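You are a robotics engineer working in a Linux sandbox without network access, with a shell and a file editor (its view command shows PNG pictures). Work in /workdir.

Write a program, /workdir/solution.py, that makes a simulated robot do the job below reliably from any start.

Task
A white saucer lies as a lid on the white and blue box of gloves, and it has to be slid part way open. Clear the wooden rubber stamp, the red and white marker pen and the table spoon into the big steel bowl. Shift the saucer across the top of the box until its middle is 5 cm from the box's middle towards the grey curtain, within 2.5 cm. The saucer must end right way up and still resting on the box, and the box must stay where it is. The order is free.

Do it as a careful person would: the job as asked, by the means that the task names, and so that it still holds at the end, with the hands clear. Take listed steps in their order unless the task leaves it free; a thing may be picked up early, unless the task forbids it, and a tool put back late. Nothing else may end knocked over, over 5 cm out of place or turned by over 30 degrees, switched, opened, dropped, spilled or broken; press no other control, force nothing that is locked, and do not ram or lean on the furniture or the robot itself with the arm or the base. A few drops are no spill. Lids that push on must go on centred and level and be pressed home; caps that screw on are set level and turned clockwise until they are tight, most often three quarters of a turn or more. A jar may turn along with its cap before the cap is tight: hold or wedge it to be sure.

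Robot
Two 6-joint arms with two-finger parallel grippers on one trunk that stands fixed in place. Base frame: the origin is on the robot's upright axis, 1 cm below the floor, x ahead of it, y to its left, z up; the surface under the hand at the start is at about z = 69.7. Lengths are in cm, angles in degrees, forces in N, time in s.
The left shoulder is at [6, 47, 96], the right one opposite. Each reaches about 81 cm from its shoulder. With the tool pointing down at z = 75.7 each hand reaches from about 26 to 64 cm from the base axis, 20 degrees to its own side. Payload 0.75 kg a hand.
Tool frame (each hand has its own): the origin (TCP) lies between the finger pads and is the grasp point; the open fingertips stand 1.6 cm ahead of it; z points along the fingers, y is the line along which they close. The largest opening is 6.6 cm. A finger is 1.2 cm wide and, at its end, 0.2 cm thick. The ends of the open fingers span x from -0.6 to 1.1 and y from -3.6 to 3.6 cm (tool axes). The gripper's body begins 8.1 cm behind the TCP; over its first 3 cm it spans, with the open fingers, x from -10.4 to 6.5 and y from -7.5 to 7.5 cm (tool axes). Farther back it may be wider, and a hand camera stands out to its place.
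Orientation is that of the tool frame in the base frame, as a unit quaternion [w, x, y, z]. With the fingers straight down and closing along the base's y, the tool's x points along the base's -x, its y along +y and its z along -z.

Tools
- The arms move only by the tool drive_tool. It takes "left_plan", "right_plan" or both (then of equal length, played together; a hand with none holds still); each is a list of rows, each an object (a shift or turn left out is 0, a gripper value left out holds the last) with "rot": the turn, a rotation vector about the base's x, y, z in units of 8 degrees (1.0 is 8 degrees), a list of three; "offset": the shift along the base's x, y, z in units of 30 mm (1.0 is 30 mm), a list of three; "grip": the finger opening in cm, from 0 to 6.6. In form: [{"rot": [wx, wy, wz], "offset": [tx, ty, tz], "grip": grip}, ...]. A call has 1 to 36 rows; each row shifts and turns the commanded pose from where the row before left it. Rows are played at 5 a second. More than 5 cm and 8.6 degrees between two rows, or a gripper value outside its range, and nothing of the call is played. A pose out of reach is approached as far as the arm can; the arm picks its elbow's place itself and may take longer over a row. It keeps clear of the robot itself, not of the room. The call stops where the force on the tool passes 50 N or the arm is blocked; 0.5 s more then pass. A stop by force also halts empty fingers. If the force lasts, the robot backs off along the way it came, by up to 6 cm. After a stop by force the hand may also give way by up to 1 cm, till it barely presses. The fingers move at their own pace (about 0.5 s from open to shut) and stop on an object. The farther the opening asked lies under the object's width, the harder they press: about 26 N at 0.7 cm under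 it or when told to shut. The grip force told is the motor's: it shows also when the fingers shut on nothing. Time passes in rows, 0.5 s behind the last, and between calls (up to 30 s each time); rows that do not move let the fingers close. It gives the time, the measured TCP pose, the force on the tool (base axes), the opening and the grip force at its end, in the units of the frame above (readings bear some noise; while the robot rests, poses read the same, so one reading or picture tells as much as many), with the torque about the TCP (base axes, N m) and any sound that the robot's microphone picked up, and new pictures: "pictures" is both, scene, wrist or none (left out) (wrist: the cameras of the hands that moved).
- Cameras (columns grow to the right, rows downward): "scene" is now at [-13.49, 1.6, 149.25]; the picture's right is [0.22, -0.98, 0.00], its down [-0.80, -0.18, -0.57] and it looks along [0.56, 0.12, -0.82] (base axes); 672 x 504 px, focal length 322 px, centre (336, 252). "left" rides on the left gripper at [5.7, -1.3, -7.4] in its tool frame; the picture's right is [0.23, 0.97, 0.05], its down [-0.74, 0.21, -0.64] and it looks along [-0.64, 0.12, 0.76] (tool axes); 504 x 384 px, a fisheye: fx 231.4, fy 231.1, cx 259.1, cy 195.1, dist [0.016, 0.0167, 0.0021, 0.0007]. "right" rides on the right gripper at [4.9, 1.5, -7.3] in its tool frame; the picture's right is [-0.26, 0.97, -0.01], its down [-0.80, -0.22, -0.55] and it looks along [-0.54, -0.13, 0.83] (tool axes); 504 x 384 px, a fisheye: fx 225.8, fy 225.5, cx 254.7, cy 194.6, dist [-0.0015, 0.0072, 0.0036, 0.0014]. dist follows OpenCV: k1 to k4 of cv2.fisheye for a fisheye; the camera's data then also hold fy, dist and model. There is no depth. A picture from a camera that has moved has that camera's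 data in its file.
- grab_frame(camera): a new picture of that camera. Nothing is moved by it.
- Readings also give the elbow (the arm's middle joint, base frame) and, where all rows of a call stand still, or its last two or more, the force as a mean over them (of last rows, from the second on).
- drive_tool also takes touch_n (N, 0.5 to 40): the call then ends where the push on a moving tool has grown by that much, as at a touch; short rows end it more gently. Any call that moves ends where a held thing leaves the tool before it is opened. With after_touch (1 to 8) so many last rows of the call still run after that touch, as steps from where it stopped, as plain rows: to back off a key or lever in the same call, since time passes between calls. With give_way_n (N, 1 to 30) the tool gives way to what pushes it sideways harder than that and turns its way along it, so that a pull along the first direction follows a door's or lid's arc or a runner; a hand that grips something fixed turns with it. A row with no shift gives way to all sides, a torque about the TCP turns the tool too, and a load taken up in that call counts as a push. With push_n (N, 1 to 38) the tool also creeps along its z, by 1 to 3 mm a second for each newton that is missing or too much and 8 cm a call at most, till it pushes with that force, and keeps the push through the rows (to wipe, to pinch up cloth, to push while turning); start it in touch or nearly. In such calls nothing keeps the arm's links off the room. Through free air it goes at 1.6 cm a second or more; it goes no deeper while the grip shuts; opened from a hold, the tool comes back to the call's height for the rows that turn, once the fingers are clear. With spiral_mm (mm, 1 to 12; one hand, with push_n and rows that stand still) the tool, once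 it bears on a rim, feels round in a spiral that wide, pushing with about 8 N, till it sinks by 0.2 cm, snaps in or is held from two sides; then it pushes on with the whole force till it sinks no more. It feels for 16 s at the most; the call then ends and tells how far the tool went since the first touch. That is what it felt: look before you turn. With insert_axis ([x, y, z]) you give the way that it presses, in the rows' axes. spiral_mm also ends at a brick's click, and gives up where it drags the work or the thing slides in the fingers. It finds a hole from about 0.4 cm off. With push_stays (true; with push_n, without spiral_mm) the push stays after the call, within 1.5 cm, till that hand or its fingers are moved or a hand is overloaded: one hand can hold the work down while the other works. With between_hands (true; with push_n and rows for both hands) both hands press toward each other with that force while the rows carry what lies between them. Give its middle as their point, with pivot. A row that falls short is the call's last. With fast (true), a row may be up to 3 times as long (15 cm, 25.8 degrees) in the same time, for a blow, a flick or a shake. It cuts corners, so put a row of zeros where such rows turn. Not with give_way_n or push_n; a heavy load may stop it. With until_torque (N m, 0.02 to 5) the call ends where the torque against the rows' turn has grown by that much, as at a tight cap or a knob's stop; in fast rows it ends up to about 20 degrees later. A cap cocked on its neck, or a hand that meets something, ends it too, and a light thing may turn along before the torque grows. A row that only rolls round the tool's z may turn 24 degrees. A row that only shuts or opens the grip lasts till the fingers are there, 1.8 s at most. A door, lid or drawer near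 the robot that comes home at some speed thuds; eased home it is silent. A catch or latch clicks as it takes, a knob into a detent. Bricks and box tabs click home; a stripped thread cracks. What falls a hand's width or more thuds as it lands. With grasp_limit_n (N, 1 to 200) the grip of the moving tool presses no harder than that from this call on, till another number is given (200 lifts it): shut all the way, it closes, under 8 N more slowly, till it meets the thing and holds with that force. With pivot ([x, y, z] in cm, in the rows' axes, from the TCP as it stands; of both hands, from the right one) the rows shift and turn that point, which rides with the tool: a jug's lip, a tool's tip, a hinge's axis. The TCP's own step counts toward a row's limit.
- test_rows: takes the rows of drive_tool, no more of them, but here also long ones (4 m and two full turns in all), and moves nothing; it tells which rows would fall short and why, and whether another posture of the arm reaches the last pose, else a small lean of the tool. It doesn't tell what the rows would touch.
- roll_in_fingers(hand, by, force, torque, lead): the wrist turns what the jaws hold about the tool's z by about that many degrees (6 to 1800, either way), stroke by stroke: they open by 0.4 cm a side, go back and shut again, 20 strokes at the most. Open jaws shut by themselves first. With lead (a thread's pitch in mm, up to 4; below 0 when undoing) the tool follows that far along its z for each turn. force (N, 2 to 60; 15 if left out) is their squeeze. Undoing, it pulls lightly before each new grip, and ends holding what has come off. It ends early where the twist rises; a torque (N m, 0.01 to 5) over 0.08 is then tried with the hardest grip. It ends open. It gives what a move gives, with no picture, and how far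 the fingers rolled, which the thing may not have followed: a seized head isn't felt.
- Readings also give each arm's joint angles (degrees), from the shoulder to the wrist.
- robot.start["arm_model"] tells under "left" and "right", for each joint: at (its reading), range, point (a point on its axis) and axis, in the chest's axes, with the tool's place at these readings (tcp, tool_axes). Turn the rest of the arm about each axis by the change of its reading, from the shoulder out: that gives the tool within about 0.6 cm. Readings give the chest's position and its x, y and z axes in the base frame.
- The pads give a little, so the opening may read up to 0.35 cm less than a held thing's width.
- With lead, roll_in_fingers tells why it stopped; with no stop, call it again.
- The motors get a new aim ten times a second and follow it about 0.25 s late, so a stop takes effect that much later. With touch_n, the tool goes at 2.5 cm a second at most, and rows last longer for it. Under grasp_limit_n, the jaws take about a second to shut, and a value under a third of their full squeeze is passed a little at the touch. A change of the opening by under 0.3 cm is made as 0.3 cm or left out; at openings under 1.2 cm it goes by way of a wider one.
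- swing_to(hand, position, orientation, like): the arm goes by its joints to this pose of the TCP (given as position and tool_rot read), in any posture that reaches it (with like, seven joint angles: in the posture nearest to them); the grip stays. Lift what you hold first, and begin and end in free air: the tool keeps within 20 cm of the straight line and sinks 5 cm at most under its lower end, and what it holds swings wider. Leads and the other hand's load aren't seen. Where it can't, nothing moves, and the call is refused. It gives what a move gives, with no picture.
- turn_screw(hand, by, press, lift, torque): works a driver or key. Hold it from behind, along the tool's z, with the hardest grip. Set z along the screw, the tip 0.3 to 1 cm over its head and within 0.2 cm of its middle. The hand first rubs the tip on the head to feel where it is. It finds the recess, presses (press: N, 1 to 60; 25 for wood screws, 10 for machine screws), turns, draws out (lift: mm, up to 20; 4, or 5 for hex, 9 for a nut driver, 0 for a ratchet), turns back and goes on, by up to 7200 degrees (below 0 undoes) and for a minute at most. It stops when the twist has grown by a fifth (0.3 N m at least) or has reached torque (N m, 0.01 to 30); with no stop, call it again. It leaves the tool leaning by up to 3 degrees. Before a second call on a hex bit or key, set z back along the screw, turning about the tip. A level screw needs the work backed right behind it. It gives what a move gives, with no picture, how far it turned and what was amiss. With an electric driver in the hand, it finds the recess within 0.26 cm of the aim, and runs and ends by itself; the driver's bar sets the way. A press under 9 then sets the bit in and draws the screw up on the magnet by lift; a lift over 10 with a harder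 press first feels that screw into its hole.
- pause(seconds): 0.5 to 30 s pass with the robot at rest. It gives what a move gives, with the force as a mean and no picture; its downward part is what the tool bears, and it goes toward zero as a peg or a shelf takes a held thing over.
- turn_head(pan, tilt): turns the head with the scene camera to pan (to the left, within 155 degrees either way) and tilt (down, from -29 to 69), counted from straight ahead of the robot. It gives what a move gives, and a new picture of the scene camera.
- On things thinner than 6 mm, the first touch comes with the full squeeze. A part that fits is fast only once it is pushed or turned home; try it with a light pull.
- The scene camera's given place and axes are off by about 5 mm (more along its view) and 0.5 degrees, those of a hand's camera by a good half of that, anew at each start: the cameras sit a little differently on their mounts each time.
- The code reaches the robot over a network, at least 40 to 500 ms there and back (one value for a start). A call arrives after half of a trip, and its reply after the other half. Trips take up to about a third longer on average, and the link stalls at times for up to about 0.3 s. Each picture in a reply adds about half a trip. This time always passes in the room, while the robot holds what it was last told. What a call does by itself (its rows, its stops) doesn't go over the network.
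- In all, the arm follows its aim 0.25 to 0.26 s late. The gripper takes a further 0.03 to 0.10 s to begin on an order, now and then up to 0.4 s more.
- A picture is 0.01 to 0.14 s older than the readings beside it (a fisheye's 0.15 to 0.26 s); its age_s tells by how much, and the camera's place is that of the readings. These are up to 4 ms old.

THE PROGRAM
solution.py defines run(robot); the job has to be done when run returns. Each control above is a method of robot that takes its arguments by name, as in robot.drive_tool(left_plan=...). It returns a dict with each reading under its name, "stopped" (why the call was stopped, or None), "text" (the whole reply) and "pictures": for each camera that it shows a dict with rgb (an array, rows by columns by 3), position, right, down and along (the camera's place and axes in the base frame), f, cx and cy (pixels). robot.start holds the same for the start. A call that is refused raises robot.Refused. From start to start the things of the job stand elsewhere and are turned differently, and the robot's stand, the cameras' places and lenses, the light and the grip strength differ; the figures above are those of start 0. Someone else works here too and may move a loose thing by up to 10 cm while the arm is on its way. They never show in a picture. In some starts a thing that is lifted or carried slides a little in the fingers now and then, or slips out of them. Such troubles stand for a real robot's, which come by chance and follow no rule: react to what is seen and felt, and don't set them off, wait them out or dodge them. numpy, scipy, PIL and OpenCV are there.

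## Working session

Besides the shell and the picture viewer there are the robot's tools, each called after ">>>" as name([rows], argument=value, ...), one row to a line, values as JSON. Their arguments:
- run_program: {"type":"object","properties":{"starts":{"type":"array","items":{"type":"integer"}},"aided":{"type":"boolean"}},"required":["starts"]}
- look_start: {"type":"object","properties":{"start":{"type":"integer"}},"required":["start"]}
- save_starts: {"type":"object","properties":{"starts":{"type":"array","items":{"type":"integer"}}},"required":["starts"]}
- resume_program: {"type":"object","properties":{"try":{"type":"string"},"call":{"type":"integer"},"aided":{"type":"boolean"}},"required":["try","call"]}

Start 0 reads:
clock: 0.0
left_position: [33.99, 9.84, 100.13]
left_tool_rot: [-0.005, 0.001, 1.0, 0.006]
left_contact_force: [-0.9, -0.1, -0.3]
left_torque: [-0.04, -0.06, 0.03]
left_opening: 6.59
left_finger_force: 0.2
left_joint angles: [53.0, 22.2, 0.0, 70.5, 0.0, 88.1, 52.8]
left_elbow: [16.09, 33.48, 121.52]
right_position: [30.2, -18.55, 110.22]
right_tool_rot: [-0.003, 0.0, 1.0, -0.005]
right_contact_force: [0.0, -0.2, 0.4]
right_torque: [0.01, -0.02, 0.02]
right_opening: 6.59
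right_finger_force: 0.0
right_joint angles: [49.7, 3.8, 0.0, 77.2, -0.1, 99.6, 49.6]
right_elbow: [11.09, -40.9, 125.5]
chest position: [0.0, 0.0, 96.01]
chest axes: [[1.0, -0.0001, 0.0], [0.0001, 1.0, 0.0], [0.0, 0.0, 1.0]]
head pan, tilt: [12.5, 55.2]
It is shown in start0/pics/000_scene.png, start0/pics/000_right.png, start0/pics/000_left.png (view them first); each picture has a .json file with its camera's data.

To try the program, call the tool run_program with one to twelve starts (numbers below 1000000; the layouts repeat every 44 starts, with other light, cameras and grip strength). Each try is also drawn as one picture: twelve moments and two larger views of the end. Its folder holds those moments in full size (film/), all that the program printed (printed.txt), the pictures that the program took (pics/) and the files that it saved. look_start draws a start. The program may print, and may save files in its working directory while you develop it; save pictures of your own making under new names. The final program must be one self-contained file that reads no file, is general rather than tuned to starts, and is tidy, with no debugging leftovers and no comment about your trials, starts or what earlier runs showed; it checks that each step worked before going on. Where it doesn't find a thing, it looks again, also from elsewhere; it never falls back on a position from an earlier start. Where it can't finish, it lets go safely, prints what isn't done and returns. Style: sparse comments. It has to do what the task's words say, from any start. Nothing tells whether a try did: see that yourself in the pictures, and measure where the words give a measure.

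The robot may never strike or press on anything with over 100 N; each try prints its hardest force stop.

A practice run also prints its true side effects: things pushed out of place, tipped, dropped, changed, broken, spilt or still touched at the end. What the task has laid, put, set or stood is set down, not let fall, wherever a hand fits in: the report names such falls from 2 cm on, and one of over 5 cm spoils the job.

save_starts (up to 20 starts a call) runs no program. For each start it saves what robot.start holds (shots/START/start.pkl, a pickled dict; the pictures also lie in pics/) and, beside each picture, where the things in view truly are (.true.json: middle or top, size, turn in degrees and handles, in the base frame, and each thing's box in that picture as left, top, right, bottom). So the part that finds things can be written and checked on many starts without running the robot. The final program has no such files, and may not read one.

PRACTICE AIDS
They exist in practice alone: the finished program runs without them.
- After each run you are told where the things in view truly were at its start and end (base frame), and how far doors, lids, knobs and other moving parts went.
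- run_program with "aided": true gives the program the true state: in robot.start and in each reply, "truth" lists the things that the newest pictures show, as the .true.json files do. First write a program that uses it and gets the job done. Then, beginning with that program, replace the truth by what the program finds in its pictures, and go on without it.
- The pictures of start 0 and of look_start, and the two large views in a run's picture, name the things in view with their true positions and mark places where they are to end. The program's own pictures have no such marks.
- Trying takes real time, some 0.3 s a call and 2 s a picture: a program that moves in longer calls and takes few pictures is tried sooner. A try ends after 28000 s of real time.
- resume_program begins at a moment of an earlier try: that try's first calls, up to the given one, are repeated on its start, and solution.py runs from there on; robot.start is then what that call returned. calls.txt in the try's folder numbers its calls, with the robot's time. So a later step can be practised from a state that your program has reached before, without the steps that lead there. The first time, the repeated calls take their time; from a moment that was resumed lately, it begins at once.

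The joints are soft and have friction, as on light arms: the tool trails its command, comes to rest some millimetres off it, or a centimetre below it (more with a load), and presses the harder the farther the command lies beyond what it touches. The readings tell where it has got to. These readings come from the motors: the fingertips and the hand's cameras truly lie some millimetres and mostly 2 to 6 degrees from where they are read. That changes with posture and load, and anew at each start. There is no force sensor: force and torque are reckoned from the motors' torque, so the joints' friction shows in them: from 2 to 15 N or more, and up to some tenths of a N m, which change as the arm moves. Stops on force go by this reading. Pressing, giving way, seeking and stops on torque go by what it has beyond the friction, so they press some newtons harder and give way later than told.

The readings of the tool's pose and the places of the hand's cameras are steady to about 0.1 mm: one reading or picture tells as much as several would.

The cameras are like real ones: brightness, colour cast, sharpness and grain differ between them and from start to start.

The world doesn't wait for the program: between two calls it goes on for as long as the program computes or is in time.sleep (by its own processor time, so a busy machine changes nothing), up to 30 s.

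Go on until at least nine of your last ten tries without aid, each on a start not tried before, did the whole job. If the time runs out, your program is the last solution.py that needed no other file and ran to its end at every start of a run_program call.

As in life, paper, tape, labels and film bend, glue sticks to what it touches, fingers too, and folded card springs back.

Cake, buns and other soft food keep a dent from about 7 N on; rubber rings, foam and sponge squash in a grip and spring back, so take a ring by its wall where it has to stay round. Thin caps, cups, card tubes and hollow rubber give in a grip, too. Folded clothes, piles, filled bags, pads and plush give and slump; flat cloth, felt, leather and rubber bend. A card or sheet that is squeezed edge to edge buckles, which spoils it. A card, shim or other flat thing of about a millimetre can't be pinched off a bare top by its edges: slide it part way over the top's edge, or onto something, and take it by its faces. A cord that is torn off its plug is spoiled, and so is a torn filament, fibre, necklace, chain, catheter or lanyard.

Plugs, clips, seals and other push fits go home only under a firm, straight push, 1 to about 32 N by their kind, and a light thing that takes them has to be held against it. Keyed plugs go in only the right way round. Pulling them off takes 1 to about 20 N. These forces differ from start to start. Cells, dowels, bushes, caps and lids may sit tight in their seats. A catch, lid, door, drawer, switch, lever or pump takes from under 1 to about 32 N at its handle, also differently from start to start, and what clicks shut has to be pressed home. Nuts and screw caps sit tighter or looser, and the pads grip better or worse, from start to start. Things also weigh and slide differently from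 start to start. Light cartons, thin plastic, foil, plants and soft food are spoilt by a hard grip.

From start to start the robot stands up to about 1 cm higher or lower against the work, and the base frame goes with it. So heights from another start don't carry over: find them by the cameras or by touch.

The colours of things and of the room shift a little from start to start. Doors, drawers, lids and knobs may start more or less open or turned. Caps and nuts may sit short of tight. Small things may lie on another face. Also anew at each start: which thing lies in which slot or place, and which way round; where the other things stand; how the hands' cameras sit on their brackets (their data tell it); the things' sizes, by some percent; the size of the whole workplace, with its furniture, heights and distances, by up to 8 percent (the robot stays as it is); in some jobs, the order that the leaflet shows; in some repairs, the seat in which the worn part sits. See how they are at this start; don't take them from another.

```bash
cd /workdir; ls -laR . | head -50; cat start0/pics/*.json; nproc; python3 -c "import cv2, scipy, numpy; print(cv2.__version__, scipy.__version__, numpy.__version__)"; pip list 2>/dev/null
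```

```text
.:
total 16
drwxr-xr-x  4 agent agent 4096 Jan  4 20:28 .
drwxr-xr-x 22 root  root  4096 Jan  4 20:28 ..
drwxr-xr-x  2 agent agent 4096 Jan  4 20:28 pics
drwxr-xr-x  3 agent agent 4096 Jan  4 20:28 start0

./pics:
total 8
drwxr-xr-x 2 agent agent 4096 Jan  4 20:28 .
drwxr-xr-x 4 agent agent 4096 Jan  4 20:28 ..

./start0:
total 12
drwxr-xr-x 3 agent agent 4096 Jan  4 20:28 .
drwxr-xr-x 4 agent agent 4096 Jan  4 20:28 ..
drwxr-xr-x 2 agent agent 4096 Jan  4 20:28 pics

./start0/pics:
total 1068
drwxr-xr-x 2 agent agent   4096 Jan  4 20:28 .
drwxr-xr-x 3 agent agent   4096 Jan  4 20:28 ..
-rw-r--r-- 1 agent agent    269 Jan  1  1970 000_left.json
-rw-r--r-- 1 agent agent 286887 Jan  1  1970 000_left.png
-rw-r--r-- 1 agent agent    272 Jan  1  1970 000_right.json
-rw-r--r-- 1 agent agent 274766 Jan  1  1970 000_right.png
-rw-r--r-- 1 agent agent    195 Jan  1  1970 000_scene.json
-rw-r--r-- 1 agent agent 503091 Jan  1  1970 000_scene.png
{"position": [28.28, 8.42, 107.6], "right": [-0.2333, 0.9719, -0.0324], "down": [0.7412, 0.1993, 0.6411], "along": [0.6294, 0.1255, -0.7669], "f": 231.4, "cx": 259.1, "cy": 195.1, "fy": 231.1, "dist": [0.016, 0.0167, 0.0021, 0.0007], "model": "fisheye", "age_s": 0.213}{"position": [25.22, -17.02, 117.55], "right": [0.2559, 0.9666, 0.0021], "down": [0.806, -0.2145, 0.5517], "along": [0.5338, -0.1396, -0.834], "f": 225.8, "cx": 254.7, "cy": 194.6, "fy": 225.5, "dist": [-0.0015, 0.0072, 0.0036, 0.0014], "model": "fisheye", "age_s": 0.229}{"position": [-13.49, 1.6, 149.25], "right": [0.2161, -0.9764, 0.0], "down": [-0.8018, -0.1775, -0.5706], "along": [0.5571, 0.1233, -0.8212], "f": 321.6, "cx": 336.0, "cy": 252.0, "age_s": 0.039}2
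4.12.0 1.16.1 2.3.5
```

View /workdir/start0/pics/000_scene.png

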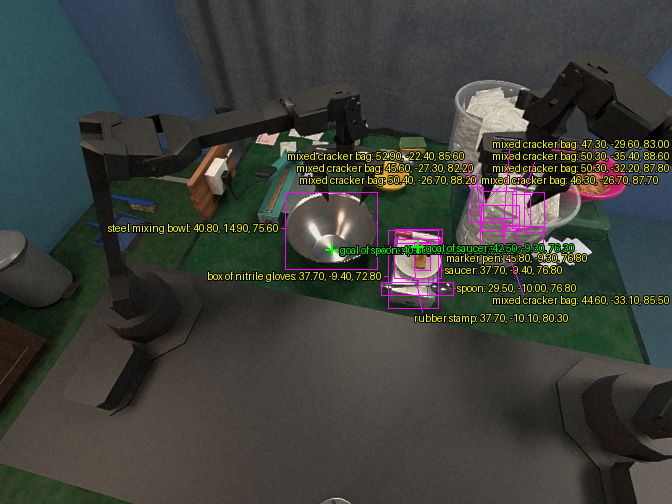

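View /workdir/start0/pics/000_right.png

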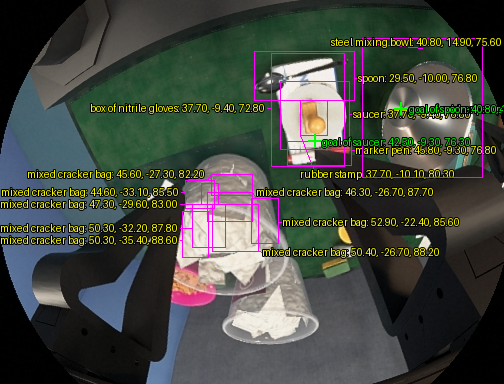

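View /workdir/start0/pics/000_left.png

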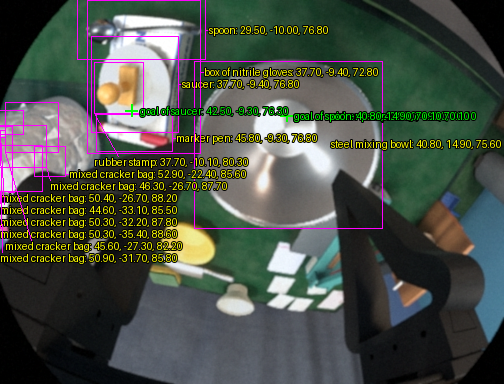

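>>> save_starts(starts=[0,1,2,3,4,5,6,7,8,9,10,11,12,13,14,15,16,17,18,19])

```text
shots/0: start.pkl, pics/000_scene.true.json, pics/000_right.true.json, pics/000_left.true.json
shots/1: start.pkl, pics/000_scene.true.json, pics/000_right.true.json, pics/000_left.true.json
shots/2: start.pkl, pics/000_scene.true.json, pics/000_right.true.json, pics/000_left.true.json
shots/3: start.pkl, pics/000_scene.true.json, pics/000_right.true.json, pics/000_left.true.json
shots/4: start.pkl, pics/000_scene.true.json, pics/000_right.true.json, pics/000_left.true.json
shots/5: start.pkl, pics/000_scene.true.json, pics/000_right.true.json, pics/000_left.true.json
shots/6: start.pkl, pics/000_scene.true.json, pics/000_right.true.json, pics/000_left.true.json
shots/7: start.pkl, pics/000_scene.true.json, pics/000_right.true.json, pics/000_left.true.json
shots/8: start.pkl, pics/000_scene.true.json, pics/000_right.true.json, pics/000_left.true.json
shots/9: start.pkl, pics/000_scene.true.json, pics/000_right.true.json, pics/000_left.true.json
shots/10: start.pkl, pics/000_scene.true.json, pics/000_right.true.json, pics/000_left.true.json
shots/11: start.pkl, pics/000_scene.true.json, pics/000_right.true.json, pics/000_left.true.json
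shots/12: start.pkl, pics/000_scene.true.json, pics/000_right.true.json, pics/000_left.true.json
shots/13: start.pkl, pics/000_scene.true.json, pics/000_right.true.json, pics/000_left.true.json
shots/14: start.pkl, pics/000_scene.true.json, pics/000_right.true.json, pics/000_left.true.json
shots/15: start.pkl, pics/000_scene.true.json, pics/000_right.true.json, pics/000_left.true.json
shots/16: start.pkl, pics/000_scene.true.json, pics/000_right.true.json, pics/000_left.true.json
shots/17: start.pkl, pics/000_scene.true.json, pics/000_right.true.json, pics/000_left.true.json
shots/18: start.pkl, pics/000_scene.true.json, pics/000_right.true.json, pics/000_left.true.json
shots/19: start.pkl, pics/000_scene.true.json, pics/000_right.true.json, pics/000_left.true.json
```

```bash
cd /workdir; ls -R shots/0; cat shots/0/pics/000_scene.true.json; echo; python3 -c "
import pickle
s=pickle.load(open('shots/0/start.pkl','rb'))
for k,v in s.items():
    if k=='pictures':
        for c,p in v.items(): print(c,{a:(b if a!='rgb' else b.shape) for a,b in p.items()})
    else: print(k,repr(v))
"
```

```text
shots/0:
pics
start.pkl

shots/0/pics:
000_left.json
000_left.png
000_left.true.json
000_right.json
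000_right.png
000_right.true.json
000_scene.json
000_scene.png
000_scene.true.json
{"time_s": 0.0, "things": [{"name": "rubber stamp", "centre": [37.7, -10.1, 80.3], "size": [5.9, 3.0, 7.4], "yaw": 1.0, "tilt": 1, "foot_top_z": [76.6, 84.1], "handles": [[37.7, -10.1, 82.4]], "box": [414, 242, 430, 270]}, {"name": "mixing bowl", "top": [40.8, 14.9, 70.1], "size": [8.5, 8.5], "yaw": -9.0}, {"name": "marker pen", "centre": [45.8, -9.3, 76.8], "size": [12.9, 1.9, 1.7], "yaw": 91.0, "tilt": 0, "foot_top_z": [76.0, 77.7], "box": [395, 229, 442, 243]}, {"name": "spoon", "centre": [29.5, -10.0, 76.8], "size": [18.0, 3.8, 1.7], "yaw": -84.0, "tilt": 1, "foot_top_z": [75.9, 77.6], "handles": [[29.2, -7.5, 76.7]], "box": [381, 282, 453, 295]}, {"name": "saucer", "centre": [37.7, -9.4, 76.8], "size": [12.4, 12.2, 1.7], "yaw": 1.0, "tilt": 0, "foot_top_z": [76.0, 77.7], "box": [394, 239, 441, 278]}, {"name": "box of nitrile gloves", "centre": [37.7, -9.4, 72.8], "size": [20.5, 11.6, 6.3], "yaw": 1.0, "tilt": 0, "foot_top_z": [69.7, 76.0], "box": [388, 230, 438, 308]}, {"name": "steel mixing bowl", "centre": [40.8, 14.9, 75.6], "size": [24.8, 24.4, 11.9], "yaw": -9.0, "tilt": 0, "foot_top_z": [69.7, 81.6], "box": [285, 192, 377, 269]}, {"name": "mixed cracker bag", "centre": [46.3, -26.7, 87.7], "size": [5.9, 8.8, 1.9], "yaw": -109.0, "tilt": 98, "foot_top_z": [82.8, 92.5], "box": [481, 205, 519, 231]}, {"name": "mixed cracker bag", "centre": [50.4, -26.7, 88.2], "size": [5.9, 8.8, 1.9], "yaw": -171.0, "tilt": 59, "foot_top_z": [83.2, 93.1], "box": [483, 191, 516, 218]}, {"name": "mixed cracker bag", "centre": [44.6, -33.1, 85.5], "size": [5.9, 8.8, 1.9], "yaw": -76.0, "tilt": 102, "foot_top_z": [80.8, 90.2], "box": [504, 226, 543, 244]}, {"name": "mixed cracker bag", "centre": [50.3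, -32.2, 87.8], "size": [5.9, 8.8, 1.9], "yaw": -93.0, "tilt": 22, "foot_top_z": [84.9, 90.6], "box": [512, 194, 530, 228]}, {"name": "mixed cracker bag", "centre": [50.3, -35.4, 88.6], "size": [5.9, 8.8, 1.9], "yaw": 155.0, "tilt": 44, "foot_top_z": [84.7, 92.4], "box": [524, 192, 544, 232]}, {"name": "mixed cracker bag", "centre": [45.6, -27.3, 82.2], "size": [5.9, 8.8, 1.9], "yaw": -122.0, "tilt": 102, "foot_top_z": [77.0, 87.4], "box": [480, 222, 504, 250]}, {"name": "mixed cracker bag", "centre": [52.9, -22.4, 85.6], "size": [5.9, 8.8, 1.9], "yaw": -166.0, "tilt": 97, "foot_top_z": [80.2, 90.9], "box": [471, 187, 483, 222]}, {"name": "mixed cracker bag", "centre": [47.3, -29.6, 83.0], "size": [5.9, 8.8, 1.9], "yaw": -78.0, "tilt": 74, "foot_top_z": [77.9, 88.2], "box": [503, 225, 516, 245]}, {"name": "mixed cracker bag", "centre": [50.9, -31.7, 85.8], "size": [5.9, 8.8, 1.9], "yaw": 153.0, "tilt": 13, "foot_top_z": [83.9, 87.7]}]}
stopped None
text 'clock: 0.0\nleft_position: [33.99, 9.84, 100.13]\nleft_tool_rot: [-0.005, 0.001, 1.0, 0.006]\nleft_contact_force: [-0.9, -0.1, -0.3]\nleft_torque: [-0.04, -0.06, 0.03]\nleft_opening: 6.59\nleft_finger_force: 0.2\nleft_joint angles: [53.0, 22.2, 0.0, 70.5, 0.0, 88.1, 52.8]\nleft_elbow: [16.09, 33.48, 121.52]\nright_position: [30.2, -18.55, 110.22]\nright_tool_rot: [-0.003, 0.0, 1.0, -0.005]\nright_contact_force: [0.0, -0.2, 0.4]\nright_torque: [0.01, -0.02, 0.02]\nright_opening: 6.59\nright_finger_force: 0.0\nright_joint angles: [49.7, 3.8, 0.0, 77.2, -0.1, 99.6, 49.6]\nright_elbow: [11.09, -40.9, 125.5]\nchest position: [0.0, 0.0, 96.01]\nchest axes: [[1.0, -0.0001, 0.0], [0.0001, 1.0, 0.0], [0.0, 0.0, 1.0]]\nhead pan, tilt: [12.5, 55.2]'
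clock 0.0
left_position [33.99, 9.84, 100.13]
left_tool_rot [-0.005, 0.001, 1.0, 0.006]
left_contact_force [-0.9, -0.1, -0.3]
left_torque [-0.04, -0.06, 0.03]
left_opening 6.59
left_finger_force 0.2
left_joint angles [53.0, 22.2, 0.0, 70.5, 0.0, 88.1, 52.8]
left_elbow [16.09, 33.48, 121.52]
right_position [30.2, -18.55, 110.22]
right_tool_rot [-0.003, 0.0, 1.0, -0.005]
right_contact_force [0.0, -0.2, 0.4]
right_torque [0.01, -0.02, 0.02]
right_opening 6.59
right_finger_force 0.0
right_joint angles [49.7, 3.8, 0.0, 77.2, -0.1, 99.6, 49.6]
right_elbow [11.09, -40.9, 125.5]
chest position [0.0, 0.0, 96.01]
chest axes [[1.0, -0.0001, 0.0], [0.0001, 1.0, 0.0], [0.0, 0.0, 1.0]]
head pan, tilt [12.5, 55.2]
scene {'position': array([-13.49,   1.6 , 149.25]), 'right': array([ 0.2161, -0.9764,  0.    ]), 'down': array([-0.8018, -0.1775, -0.5706]), 'along': array([ 0.5571,  0.1233, -0.8212]), 'f': 321.6, 'cx': 336.0, 'cy': 252.0, 'age_s': 0.039, 'rgb': (504, 672, 3)}
right {'position': array([ 25.22, -17.02, 117.55]), 'right': array([0.2559, 0.9666, 0.0021]), 'down': array([ 0.806 , -0.2145,  0.5517]), 'along': array([ 0.5338, -0.1396, -0.834 ]), 'f': 225.8, 'cx': 254.7, 'cy': 194.6, 'fy': 225.5, 'dist': array([-0.0015,  0.0072,  0.0036,  0.0014]), 'model': 'fisheye', 'age_s': 0.229, 'rgb': (384, 504, 3)}
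left {'position': array([ 28.28,   8.42, 107.6 ]), 'right': array([-0.2333,  0.9719, -0.0324]), 'down': array([0.7412, 0.1993, 0.6411]), 'along': array([ 0.6294,  0.1255, -0.7669]), 'f': 231.4, 'cx': 259.1, 'cy': 195.1, 'fy': 231.1, 'dist': array([0.016 , 0.0167, 0.0021, 0.0007]), 'model': 'fisheye', 'age_s': 0.213, 'rgb': (384, 504, 3)}
arm_model {'left': {'at': [53.0, 22.2, 0.0, 70.51, 0.02, 88.12, 52.81], 'range': [[-175.0, 175.0], [-104.0, 70.0], [0.0, 0.0], [2.0, 178.0], [-175.0, 175.0], [-105.0, 126.0], [-175.0, 175.0]], 'point': [[6.0, 47.0, -4.8], [6.0, 47.0, 0.0], [6.0, 47.0, 0.0], [16.14, 33.54, 25.52], [28.17, 17.59, 24.58], [34.18, 9.61, 24.1], [34.08, 9.73, 13.63]], 'axis': [[0.0, 0.0, -1.0], [0.7986, 0.6019, 0.0], [0.0, 0.0, 0.0], [0.7986, 0.6019, 0.0], [-0.6012, 0.7977, 0.0474], [0.7986, 0.6019, -0.0004], [0.0091, -0.0114, 0.9999]], 'slides': [False, False, False, False, False, False, False], 'tcp': [34.0, 9.84, 4.13], 'tool_axes': [[-1.0, 0.0024, 0.0083], [0.0025, 0.9999, 0.0114], [-0.0083, 0.0114, -0.9999]]}, 'right': {'at': [49.68, 3.83, 0.0, 77.24, -0.09, 99.64, 49.59], 'range': [[-175.0, 175.0], [-104.0, 70.0], [0.0, 0.0], [2.0, 178.0], [-175.0, 175.0], [-105.0, 126.0], [-175.0, 175.0]], 'point': [[6.0, -47.0, -4.81], [6.0, -47.0, 0.0], [6.0, -47.0, 0.0], [11.14, -40.94, 29.53], [23.93, -25.88, 32.64], [30.32, -18.34, 34.19], [30.25, -18.45, 23.72]], 'axis': [[0.0, 0.0, 1.0], [-0.7624, 0.6471, 0.0], [0.0, 0.0, 0.0], [-0.7624, 0.6471, 0.0], [0.6393, 0.7532, 0.1552], [-0.7623, 0.6473, -0.0015], [-0.0069, -0.0105, -0.9999]], 'slides': [False, False, False, False, False, False, False], 'tcp': [30.19, -18.55, 14.22], 'tool_axes': [[-1.0, -0.0005, 0.0061], [-0.0005, 0.9999, -0.0105], [-0.0061, -0.0105, -0.9999]]}}
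```

View /workdir/shots/0/pics/000_scene.png

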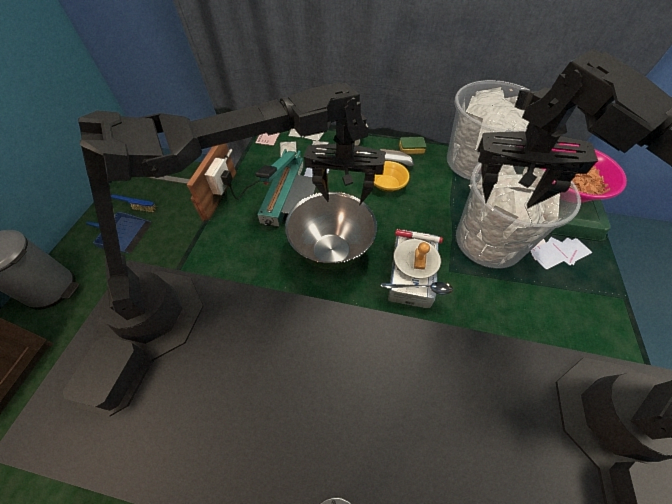

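```bash
cd /workdir; mkdir -p dev; cat > dev/summ.py <<'E'
import json,pickle,sys,os
import numpy as np
for s in sorted(map(int,os.listdir('shots'))):
    T={}
    for c in ['scene','right','left']:
        for t in json.load(open(f'shots/{s}/pics/000_{c}.true.json'))['things']:
            T.setdefault(t['name'],t)
    st=pickle.load(open(f'shots/{s}/start.pkl','rb'))
    print('== ',s,st['left_position'],st['right_position'],st['head pan, tilt'],st['pictures']['scene']['position'],st['pictures']['scene']['f'])
    for n,t in T.items():
        if 'cracker' in n or n=='mixing bowl': continue
        print('   ',n[:14].ljust(14),t.get('centre'),t['size'],t['yaw'],t.get('tilt'),t.get('foot_top_z'),t.get('handles',''))
E
python3 dev/summ.py
python3 - <<'E'
from PIL import Image
W=Image.new('RGB',(5*400,4*300))
for s in range(20):
    im=Image.open(f'/workdir/shots/{s}/pics/000_scene.png').crop((200,60,600,360))
    W.paste(im,((s%5)*400,(s//5)*300))
W.save('/workdir/dev/m.png')
E
```

```text
==  0 [33.99, 9.84, 100.13] [30.2, -18.55, 110.22] [12.5, 55.2] [-13.49   1.6  149.25] 321.6
    rubber stamp   [37.7, -10.1, 80.3] [5.9, 3.0, 7.4] 1.0 1 [76.6, 84.1] [[37.7, -10.1, 82.4]]
    marker pen     [45.8, -9.3, 76.8] [12.9, 1.9, 1.7] 91.0 0 [76.0, 77.7] 
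    spoon          [29.5, -10.0, 76.8] [18.0, 3.8, 1.7] -84.0 1 [75.9, 77.6] [[29.2, -7.5, 76.7]]
    saucer         [37.7, -9.4, 76.8] [12.4, 12.2, 1.7] 1.0 0 [76.0, 77.7] 
    box of nitrile [37.7, -9.4, 72.8] [20.5, 11.6, 6.3] 1.0 0 [69.7, 76.0] 
    steel mixing b [40.8, 14.9, 75.6] [24.8, 24.4, 11.9] -9.0 0 [69.7, 81.6] 
==  1 [31.18, 16.81, 106.9] [27.99, -7.69, 106.82] [-3.7, 49.8] [-12.77  -0.51 149.97] 279.6
    rubber stamp   [40.8, 1.4, 86.8] [6.5, 3.3, 8.2] 0.0 2 [82.7, 91.0] [[40.8, 1.4, 89.1]]
    marker pen     [49.7, 2.4, 83.0] [14.2, 2.1, 1.9] 90.0 0 [82.0, 83.9] 
    spoon          [31.9, 2.2, 82.9] [19.9, 4.2, 1.9] -90.0 1 [81.8, 83.9] [[31.8, 5.0, 82.8]]
    saucer         [40.8, 2.3, 83.0] [13.7, 13.5, 1.9] 0.0 0 [82.0, 83.9] 
    box of nitrile [40.8, 2.3, 78.6] [22.6, 12.8, 6.9] 0.0 0 [75.1, 82.0] 
    steel mixing b [38.5, 23.9, 81.7] [27.3, 26.9, 13.1] 0.0 0 [75.1, 88.2] 
==  2 [28.48, 5.6, 104.56] [40.53, -28.38, 104.65] [-13.5, 45.8] [-12.62  -1.94 150.54] 254.3
    rubber stamp   [49.9, -12.9, 84.6] [6.4, 3.3, 8.0] -3.0 0 [80.6, 88.7] [[49.9, -12.9, 86.9]]
    marker pen     [58.7, -12.6, 80.9] [13.9, 2.1, 1.9] 87.0 0 [80.0, 81.9] 
    spoon          [41.2, -11.7, 80.8] [19.5, 4.1, 1.8] 87.0 1 [79.8, 81.9] [[41.1, -14.4, 80.8]]
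    saucer         [50.0, -12.2, 80.9] [13.4, 13.2, 1.9] -3.0 0 [80.0, 81.9] 
    box of nitrile [50.0, -12.2, 76.6] [22.1, 12.6, 6.8] -3.0 0 [73.2, 80.0] 
==  3 [34.82, 6.29, 99.7] [31.41, -16.42, 107.47] [-18.8, 49.2] [-13.12  -2.58 150.05] 317.8
    rubber stamp   [51.3, -13.7, 80.0] [6.0, 3.1, 7.6] -1.0 1 [76.1, 83.8] [[51.3, -13.6, 82.1]]
    marker pen     [59.6, -13.1, 76.4] [13.1, 2.0, 1.7] 89.0 0 [75.5, 77.3] 
    spoon          [42.7, -14.0, 76.3] [18.4, 3.8, 1.7] -80.0 1 [75.3, 77.3] [[42.3, -11.4, 76.3]]
    saucer         [51.3, -12.9, 76.4] [12.6, 12.4, 1.7] -1.0 0 [75.5, 77.3] 
    box of nitrile [51.3, -12.9, 72.3] [20.9, 11.8, 6.4] -1.0 0 [69.1, 75.5] 
    steel mixing b [42.7, 11.9, 75.2] [25.2, 24.8, 12.1] -20.0 0 [69.1, 81.3] 
==  4 [33.08, 12.83, 105.52] [31.28, -16.72, 105.56] [11.6, 53.9] [-13.32   1.51 149.42] 312.2
    rubber stamp   [51.7, -5.3, 85.6] [6.4, 3.2, 8.0] -5.0 0 [81.6, 89.6] [[51.7, -5.3, 87.8]]
    marker pen     [60.4, -5.4, 81.9] [13.8, 2.1, 1.8] 85.0 0 [81.0, 82.8] 
    spoon          [42.5, -4.4, 81.8] [19.4, 4.0, 1.8] -85.0 1 [80.9, 82.8] [[42.3, -1.7, 81.8]]
    saucer         [51.7, -4.6, 81.9] [13.3, 13.1, 1.8] -5.0 0 [81.0, 82.8] 
    box of nitrile [51.7, -4.6, 77.6] [22.0, 12.5, 6.8] -5.0 0 [74.2, 81.0] 
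    steel mixing b [46.2, 18.3, 80.6] [26.6, 26.2, 12.8] -3.0 0 [74.2, 87.0] 
==  5 [27.61, 8.99, 106.46] [35.96, -27.17, 108.49] [9.8, 58.0] [-13.72   1.2  148.89] 300.7
    rubber stamp   [33.0, -10.4, 81.3] [6.0, 3.1, 7.6] -2.0 0 [77.5, 85.1] [[33.0, -10.4, 83.5]]
    marker pen     [41.3, -9.9, 77.8] [13.1, 2.0, 1.8] 88.0 0 [76.9, 78.7] 
    spoon          [24.6, -9.1, 77.7] [18.4, 3.8, 1.7] -87.0 1 [76.7, 78.7] [[24.5, -6.5, 77.6]]
    saucer         [33.0, -9.6, 77.8] [12.6, 12.5, 1.8] -2.0 0 [76.9, 78.7] 
    box of nitrile [33.0, -9.6, 73.7] [20.9, 11.9, 6.4] -2.0 0 [70.5, 76.9] 
==  6 [27.98, 7.67, 106.92] [34.26, -24.03, 106.16] [8.1, 42.9] [-12.23   1.2  150.96] 341.8
    rubber stamp   [51.1, -15.3, 79.5] [5.9, 3.0, 7.5] 0.0 1 [75.8, 83.3] [[51.1, -15.3, 81.6]]
    marker pen     [59.3, -14.6, 76.0] [13.0, 2.0, 1.7] 90.0 0 [75.2, 76.9] 
    spoon          [42.5, -13.9, 75.9] [18.1, 3.8, 1.7] -92.0 1 [74.9, 76.9] [[42.5, -11.3, 75.8]]
    saucer         [51.1, -14.5, 76.0] [12.5, 12.3, 1.7] 0.0 0 [75.2, 76.9] 
    box of nitrile [51.1, -14.5, 72.0] [20.6, 11.7, 6.3] 0.0 0 [68.8, 75.2] 
==  7 [28.47, 5.6, 105.59] [30.94, -17.29, 107.75] [-6.4, 46.5] [-12.5   -0.93 150.43] 252.5
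    rubber stamp   [40.9, -11.6, 85.7] [6.4, 3.3, 8.1] -5.0 1 [81.6, 89.8] [[40.9, -11.6, 87.9]]
    marker pen     [49.7, -11.5, 81.9] [14.0, 2.1, 1.9] 85.0 0 [81.0, 82.9] 
    spoon          [31.8, -10.8, 81.8] [19.5, 4.1, 1.8] -96.0 0 [80.9, 82.8] [[32.1, -8.1, 81.8]]
    saucer         [40.9, -10.8, 81.9] [13.4, 13.2, 1.9] -5.0 0 [81.0, 82.9] 
    box of nitrile [40.9, -10.8, 77.6] [22.2, 12.6, 6.8] -5.0 0 [74.2, 81.0] 
    steel mixing b [44.8, 11.7, 80.6] [26.9, 26.4, 12.9] -7.0 0 [74.2, 87.1] 
==  8 [27.71, 8.78, 105.9] [35.77, -21.67, 105.96] [7.8, 58.6] [-13.75   0.95 148.82] 284.9
    rubber stamp   [35.1, -7.3, 86.0] [6.4, 3.3, 8.1] -1.0 2 [81.9, 90.1] [[35.1, -7.3, 88.2]]
    marker pen     [43.9, -6.5, 82.2] [14.0, 2.1, 1.9] 89.0 0 [81.2, 83.1] 
    spoon          [25.9, -6.4, 82.1] [19.6, 4.1, 1.8] -86.0 1 [81.1, 83.1] [[25.7, -3.7, 82.0]]
    saucer         [35.1, -6.4, 82.2] [13.5, 13.3, 1.9] -1.0 0 [81.2, 83.1] 
    box of nitrile [35.1, -6.4, 77.8] [22.3, 12.7, 6.8] -1.0 0 [74.4, 81.2] 
==  9 [28.76, 4.01, 105.55] [38.5, -23.41, 105.66] [-14.0, 53.1] [-13.31  -1.84 149.52] 278.4
    rubber stamp   [33.6, -13.9, 85.7] [6.4, 3.3, 8.1] 0.0 2 [81.6, 89.8] [[33.6, -13.9, 87.9]]
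    marker pen     [42.4, -13.0, 81.9] [14.0, 2.1, 1.9] 90.0 0 [81.0, 82.8] 
    spoon          [24.8, -13.0, 81.8] [19.6, 4.1, 1.8] -90.0 1 [80.8, 82.8] [[24.8, -10.3, 81.7]]
    saucer         [33.6, -13.0, 81.9] [13.4, 13.2, 1.9] 0.0 0 [81.0, 82.8] 
    box of nitrile [33.6, -13.0, 77.6] [22.2, 12.6, 6.8] 0.0 0 [74.1, 81.0] 
==  10 [26.91, 10.93, 106.79] [27.25, -9.81, 106.78] [-5.5, 50.8] [-12.89  -0.76 149.84] 330.2
    rubber stamp   [43.9, -5.6, 86.8] [6.5, 3.3, 8.2] 0.0 2 [82.7, 91.0] [[43.9, -5.5, 89.1]]
    marker pen     [52.9, -4.5, 83.0] [14.2, 2.1, 1.9] 90.0 0 [82.0, 83.9] 
    spoon          [34.4, -4.5, 82.9] [19.9, 4.2, 1.9] -76.0 2 [81.7, 84.0] [[33.7, -1.8, 82.8]]
    saucer         [43.9, -4.6, 83.0] [13.7, 13.5, 1.9] 0.0 0 [82.0, 83.9] 
    box of nitrile [43.9, -4.6, 78.5] [22.6, 12.8, 6.9] 0.0 0 [75.1, 82.0] 
    steel mixing b [41.0, 18.9, 81.6] [27.4, 27.0, 13.2] -4.0 0 [75.1, 88.2] 
==  11 [27.61, 9.07, 107.01] [30.33, -18.25, 111.88] [-9.6, 42.4] [-12.23  -1.43 151.03] 347.3
    rubber stamp   [45.4, -7.8, 87.0] [6.4, 3.3, 8.1] -4.0 0 [83.0, 91.1] [[45.4, -7.8, 89.3]]
    marker pen     [54.2, -7.6, 83.3] [14.0, 2.1, 1.9] 86.0 0 [82.3, 84.2] 
    spoon          [36.0, -7.2, 83.2] [19.6, 4.1, 1.8] -80.0 2 [82.2, 84.2] [[35.5, -4.5, 83.2]]
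    saucer         [45.4, -7.1, 83.3] [13.5, 13.3, 1.9] -4.0 0 [82.3, 84.2] 
    box of nitrile [45.4, -7.1, 78.9] [22.3, 12.7, 6.8] -4.0 0 [75.5, 82.3] 
    steel mixing b [43.9, 14.2, 82.0] [27.0, 26.6, 13.0] 1.0 0 [75.5, 88.5] 
==  12 [34.76, 6.74, 101.14] [44.63, -33.79, 103.69] [-10.7, 58.9] [-13.85  -1.29 148.78] 327.6
    rubber stamp   [43.7, -16.0, 78.1] [5.8, 2.9, 7.3] -4.0 1 [74.5, 81.8] [[43.7, -16.0, 80.2]]
    marker pen     [51.6, -15.9, 74.8] [12.6, 1.9, 1.7] 86.0 0 [73.9, 75.6] 
    spoon          [35.9, -14.7, 74.7] [17.6, 3.7, 1.6] 86.0 1 [73.7, 75.6] [[35.7, -17.1, 74.6]]
    saucer         [43.8, -15.3, 74.8] [12.1, 11.9, 1.7] -4.0 0 [73.9, 75.6] 
    box of nitrile [43.8, -15.3, 70.8] [20.0, 11.3, 6.1] -4.0 0 [67.8, 73.9] 
==  13 [29.05, 0.35, 104.23] [33.11, -25.53, 106.7] [4.0, 60.7] [-13.96   0.47 148.56] 348.5
    rubber stamp   [39.2, -19.5, 80.1] [6.0, 3.1, 7.6] -7.0 0 [76.3, 83.9] [[39.2, -19.5, 82.2]]
    marker pen     [47.4, -19.9, 76.6] [13.1, 2.0, 1.7] 83.0 0 [75.7, 77.4] 
    spoon          [30.3, -18.4, 76.4] [18.4, 3.8, 1.7] 85.0 1 [75.4, 77.5] [[30.0, -21.0, 76.3]]
    saucer         [39.2, -18.9, 76.6] [12.6, 12.4, 1.7] -7.0 0 [75.7, 77.4] 
    box of nitrile [39.2, -18.9, 72.5] [20.9, 11.8, 6.4] -7.0 0 [69.3, 75.7] 
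==  14 [32.36, 14.43, 105.46] [34.14, -9.24, 98.84] [-9.4, 58.6] [-13.79  -1.15 148.82] 326.7
    rubber stamp   [38.9, -0.2, 79.0] [6.0, 3.0, 7.5] 4.0 0 [75.3, 82.8] [[38.9, -0.2, 81.1]]
    marker pen     [47.1, 1.0, 75.6] [13.0, 2.0, 1.7] 94.0 0 [74.7, 76.4] 
    spoon          [30.8, 0.0, 75.5] [18.2, 3.8, 1.7] -86.0 1 [74.5, 76.4] [[30.6, 2.5, 75.4]]
    saucer         [38.9, 0.5, 75.6] [12.5, 12.3, 1.7] 4.0 0 [74.7, 76.4] 
    box of nitrile [38.9, 0.5, 71.5] [20.7, 11.7, 6.3] 4.0 0 [68.4, 74.7] 
==  15 [28.15, 7.26, 105.08] [31.03, -17.06, 108.72] [-10.6, 56.7] [-13.6   -1.33 149.06] 314.5
    rubber stamp   [53.8, -8.4, 85.2] [6.4, 3.3, 8.1] -4.0 2 [81.1, 89.2] [[53.8, -8.3, 87.4]]
    marker pen     [62.7, -8.0, 81.4] [14.0, 2.1, 1.9] 86.0 0 [80.4, 82.3] 
    spoon          [45.2, -7.3, 81.3] [19.6, 4.1, 1.8] -91.0 1 [80.4, 82.3] [[45.3, -4.6, 81.3]]
    saucer         [53.9, -7.4, 81.4] [13.4, 13.2, 1.9] -4.0 0 [80.4, 82.3] 
    box of nitrile [53.9, -7.4, 77.0] [22.2, 12.6, 6.8] -4.0 0 [73.6, 80.4] 
    steel mixing b [44.6, 17.7, 80.1] [26.9, 26.5, 12.9] -18.0 0 [73.6, 86.5] 
==  16 [33.73, 11.01, 104.27] [29.57, -19.57, 110.92] [16.1, 43.7] [-12.54   2.35 150.84] 290.1
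    rubber stamp   [50.5, -8.1, 79.0] [5.8, 3.0, 7.3] -3.0 0 [75.3, 82.6] [[50.5, -8.1, 81.0]]
    marker pen     [58.5, -7.9, 75.6] [12.7, 1.9, 1.7] 87.0 0 [74.7, 76.4] 
    spoon          [41.6, -6.9, 75.5] [17.8, 3.7, 1.7] -94.0 3 [74.4, 76.5] [[41.7, -4.4, 75.4]]
    saucer         [50.6, -7.5, 75.6] [12.2, 12.0, 1.7] -3.0 0 [74.7, 76.4] 
    box of nitrile [50.6, -7.5, 71.6] [20.2, 11.5, 6.2] -3.0 0 [68.5, 74.7] 
    steel mixing b [48.4, 12.8, 74.4] [24.5, 24.1, 11.8] 15.0 0 [68.5, 80.3] 
==  17 [27.86, 8.0, 106.11] [29.95, -19.04, 109.13] [-9.7, 58.3] [-13.76  -1.18 148.85] 286.4
    rubber stamp   [32.2, -11.9, 80.1] [6.0, 3.1, 7.6] 0.0 2 [76.3, 84.0] [[32.2, -11.8, 82.3]]
    marker pen     [40.5, -11.1, 76.6] [13.2, 2.0, 1.8] 90.0 0 [75.7, 77.5] 
    spoon          [23.4, -9.8, 76.4] [18.5, 3.9, 1.7] -86.0 2 [75.3, 77.5] [[23.2, -7.3, 76.3]]
    saucer         [32.2, -11.0, 76.6] [12.7, 12.5, 1.8] 0.0 0 [75.7, 77.5] 
    box of nitrile [32.2, -11.0, 72.5] [21.0, 11.9, 6.4] 0.0 0 [69.3, 75.7] 
==  18 [38.0, 17.38, 99.16] [34.66, -7.19, 103.17] [-4.9, 46.4] [-12.47  -0.71 150.45] 293.0
    rubber stamp   [39.4, 0.3, 76.3] [5.7, 2.9, 7.2] 4.0 1 [72.7, 79.9] [[39.4, 0.3, 78.3]]
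    marker pen     [47.2, 1.6, 72.9] [12.4, 1.9, 1.7] 95.0 0 [72.1, 73.8] 
    spoon          [30.9, -0.1, 72.9] [17.4, 3.6, 1.6] -82.0 1 [72.0, 73.7] [[30.5, 2.3, 72.8]]
    saucer         [39.4, 0.9, 72.9] [12.0, 11.8, 1.7] 5.0 0 [72.1, 73.8] 
    box of nitrile [39.4, 0.9, 69.1] [19.8, 11.2, 6.1] 5.0 0 [66.0, 72.1] 
    steel mixing b [44.7, 22.8, 71.8] [23.9, 23.6, 11.5] 22.0 0 [66.0, 77.5] 
==  19 [32.03, 15.24, 102.04] [35.78, -21.75, 102.73] [13.6, 59.5] [-13.99   1.62 148.7 ] 345.8
    rubber stamp   [47.4, -6.7, 77.7] [5.8, 3.0, 7.3] -4.0 0 [74.1, 81.4] [[47.4, -6.7, 79.7]]
    marker pen     [55.4, -6.7, 74.3] [12.6, 1.9, 1.7] 86.0 0 [73.5, 75.2] 
    spoon          [38.9, -6.4, 74.2] [17.7, 3.7, 1.7] -96.0 0 [73.3, 75.1] [[39.1, -3.9, 74.2]]
    saucer         [47.4, -6.1, 74.3] [12.2, 12.0, 1.7] -4.0 0 [73.5, 75.2] 
    box of nitrile [47.4, -6.1, 70.4] [20.1, 11.4, 6.2] -4.0 0 [67.3, 73.5] 
```

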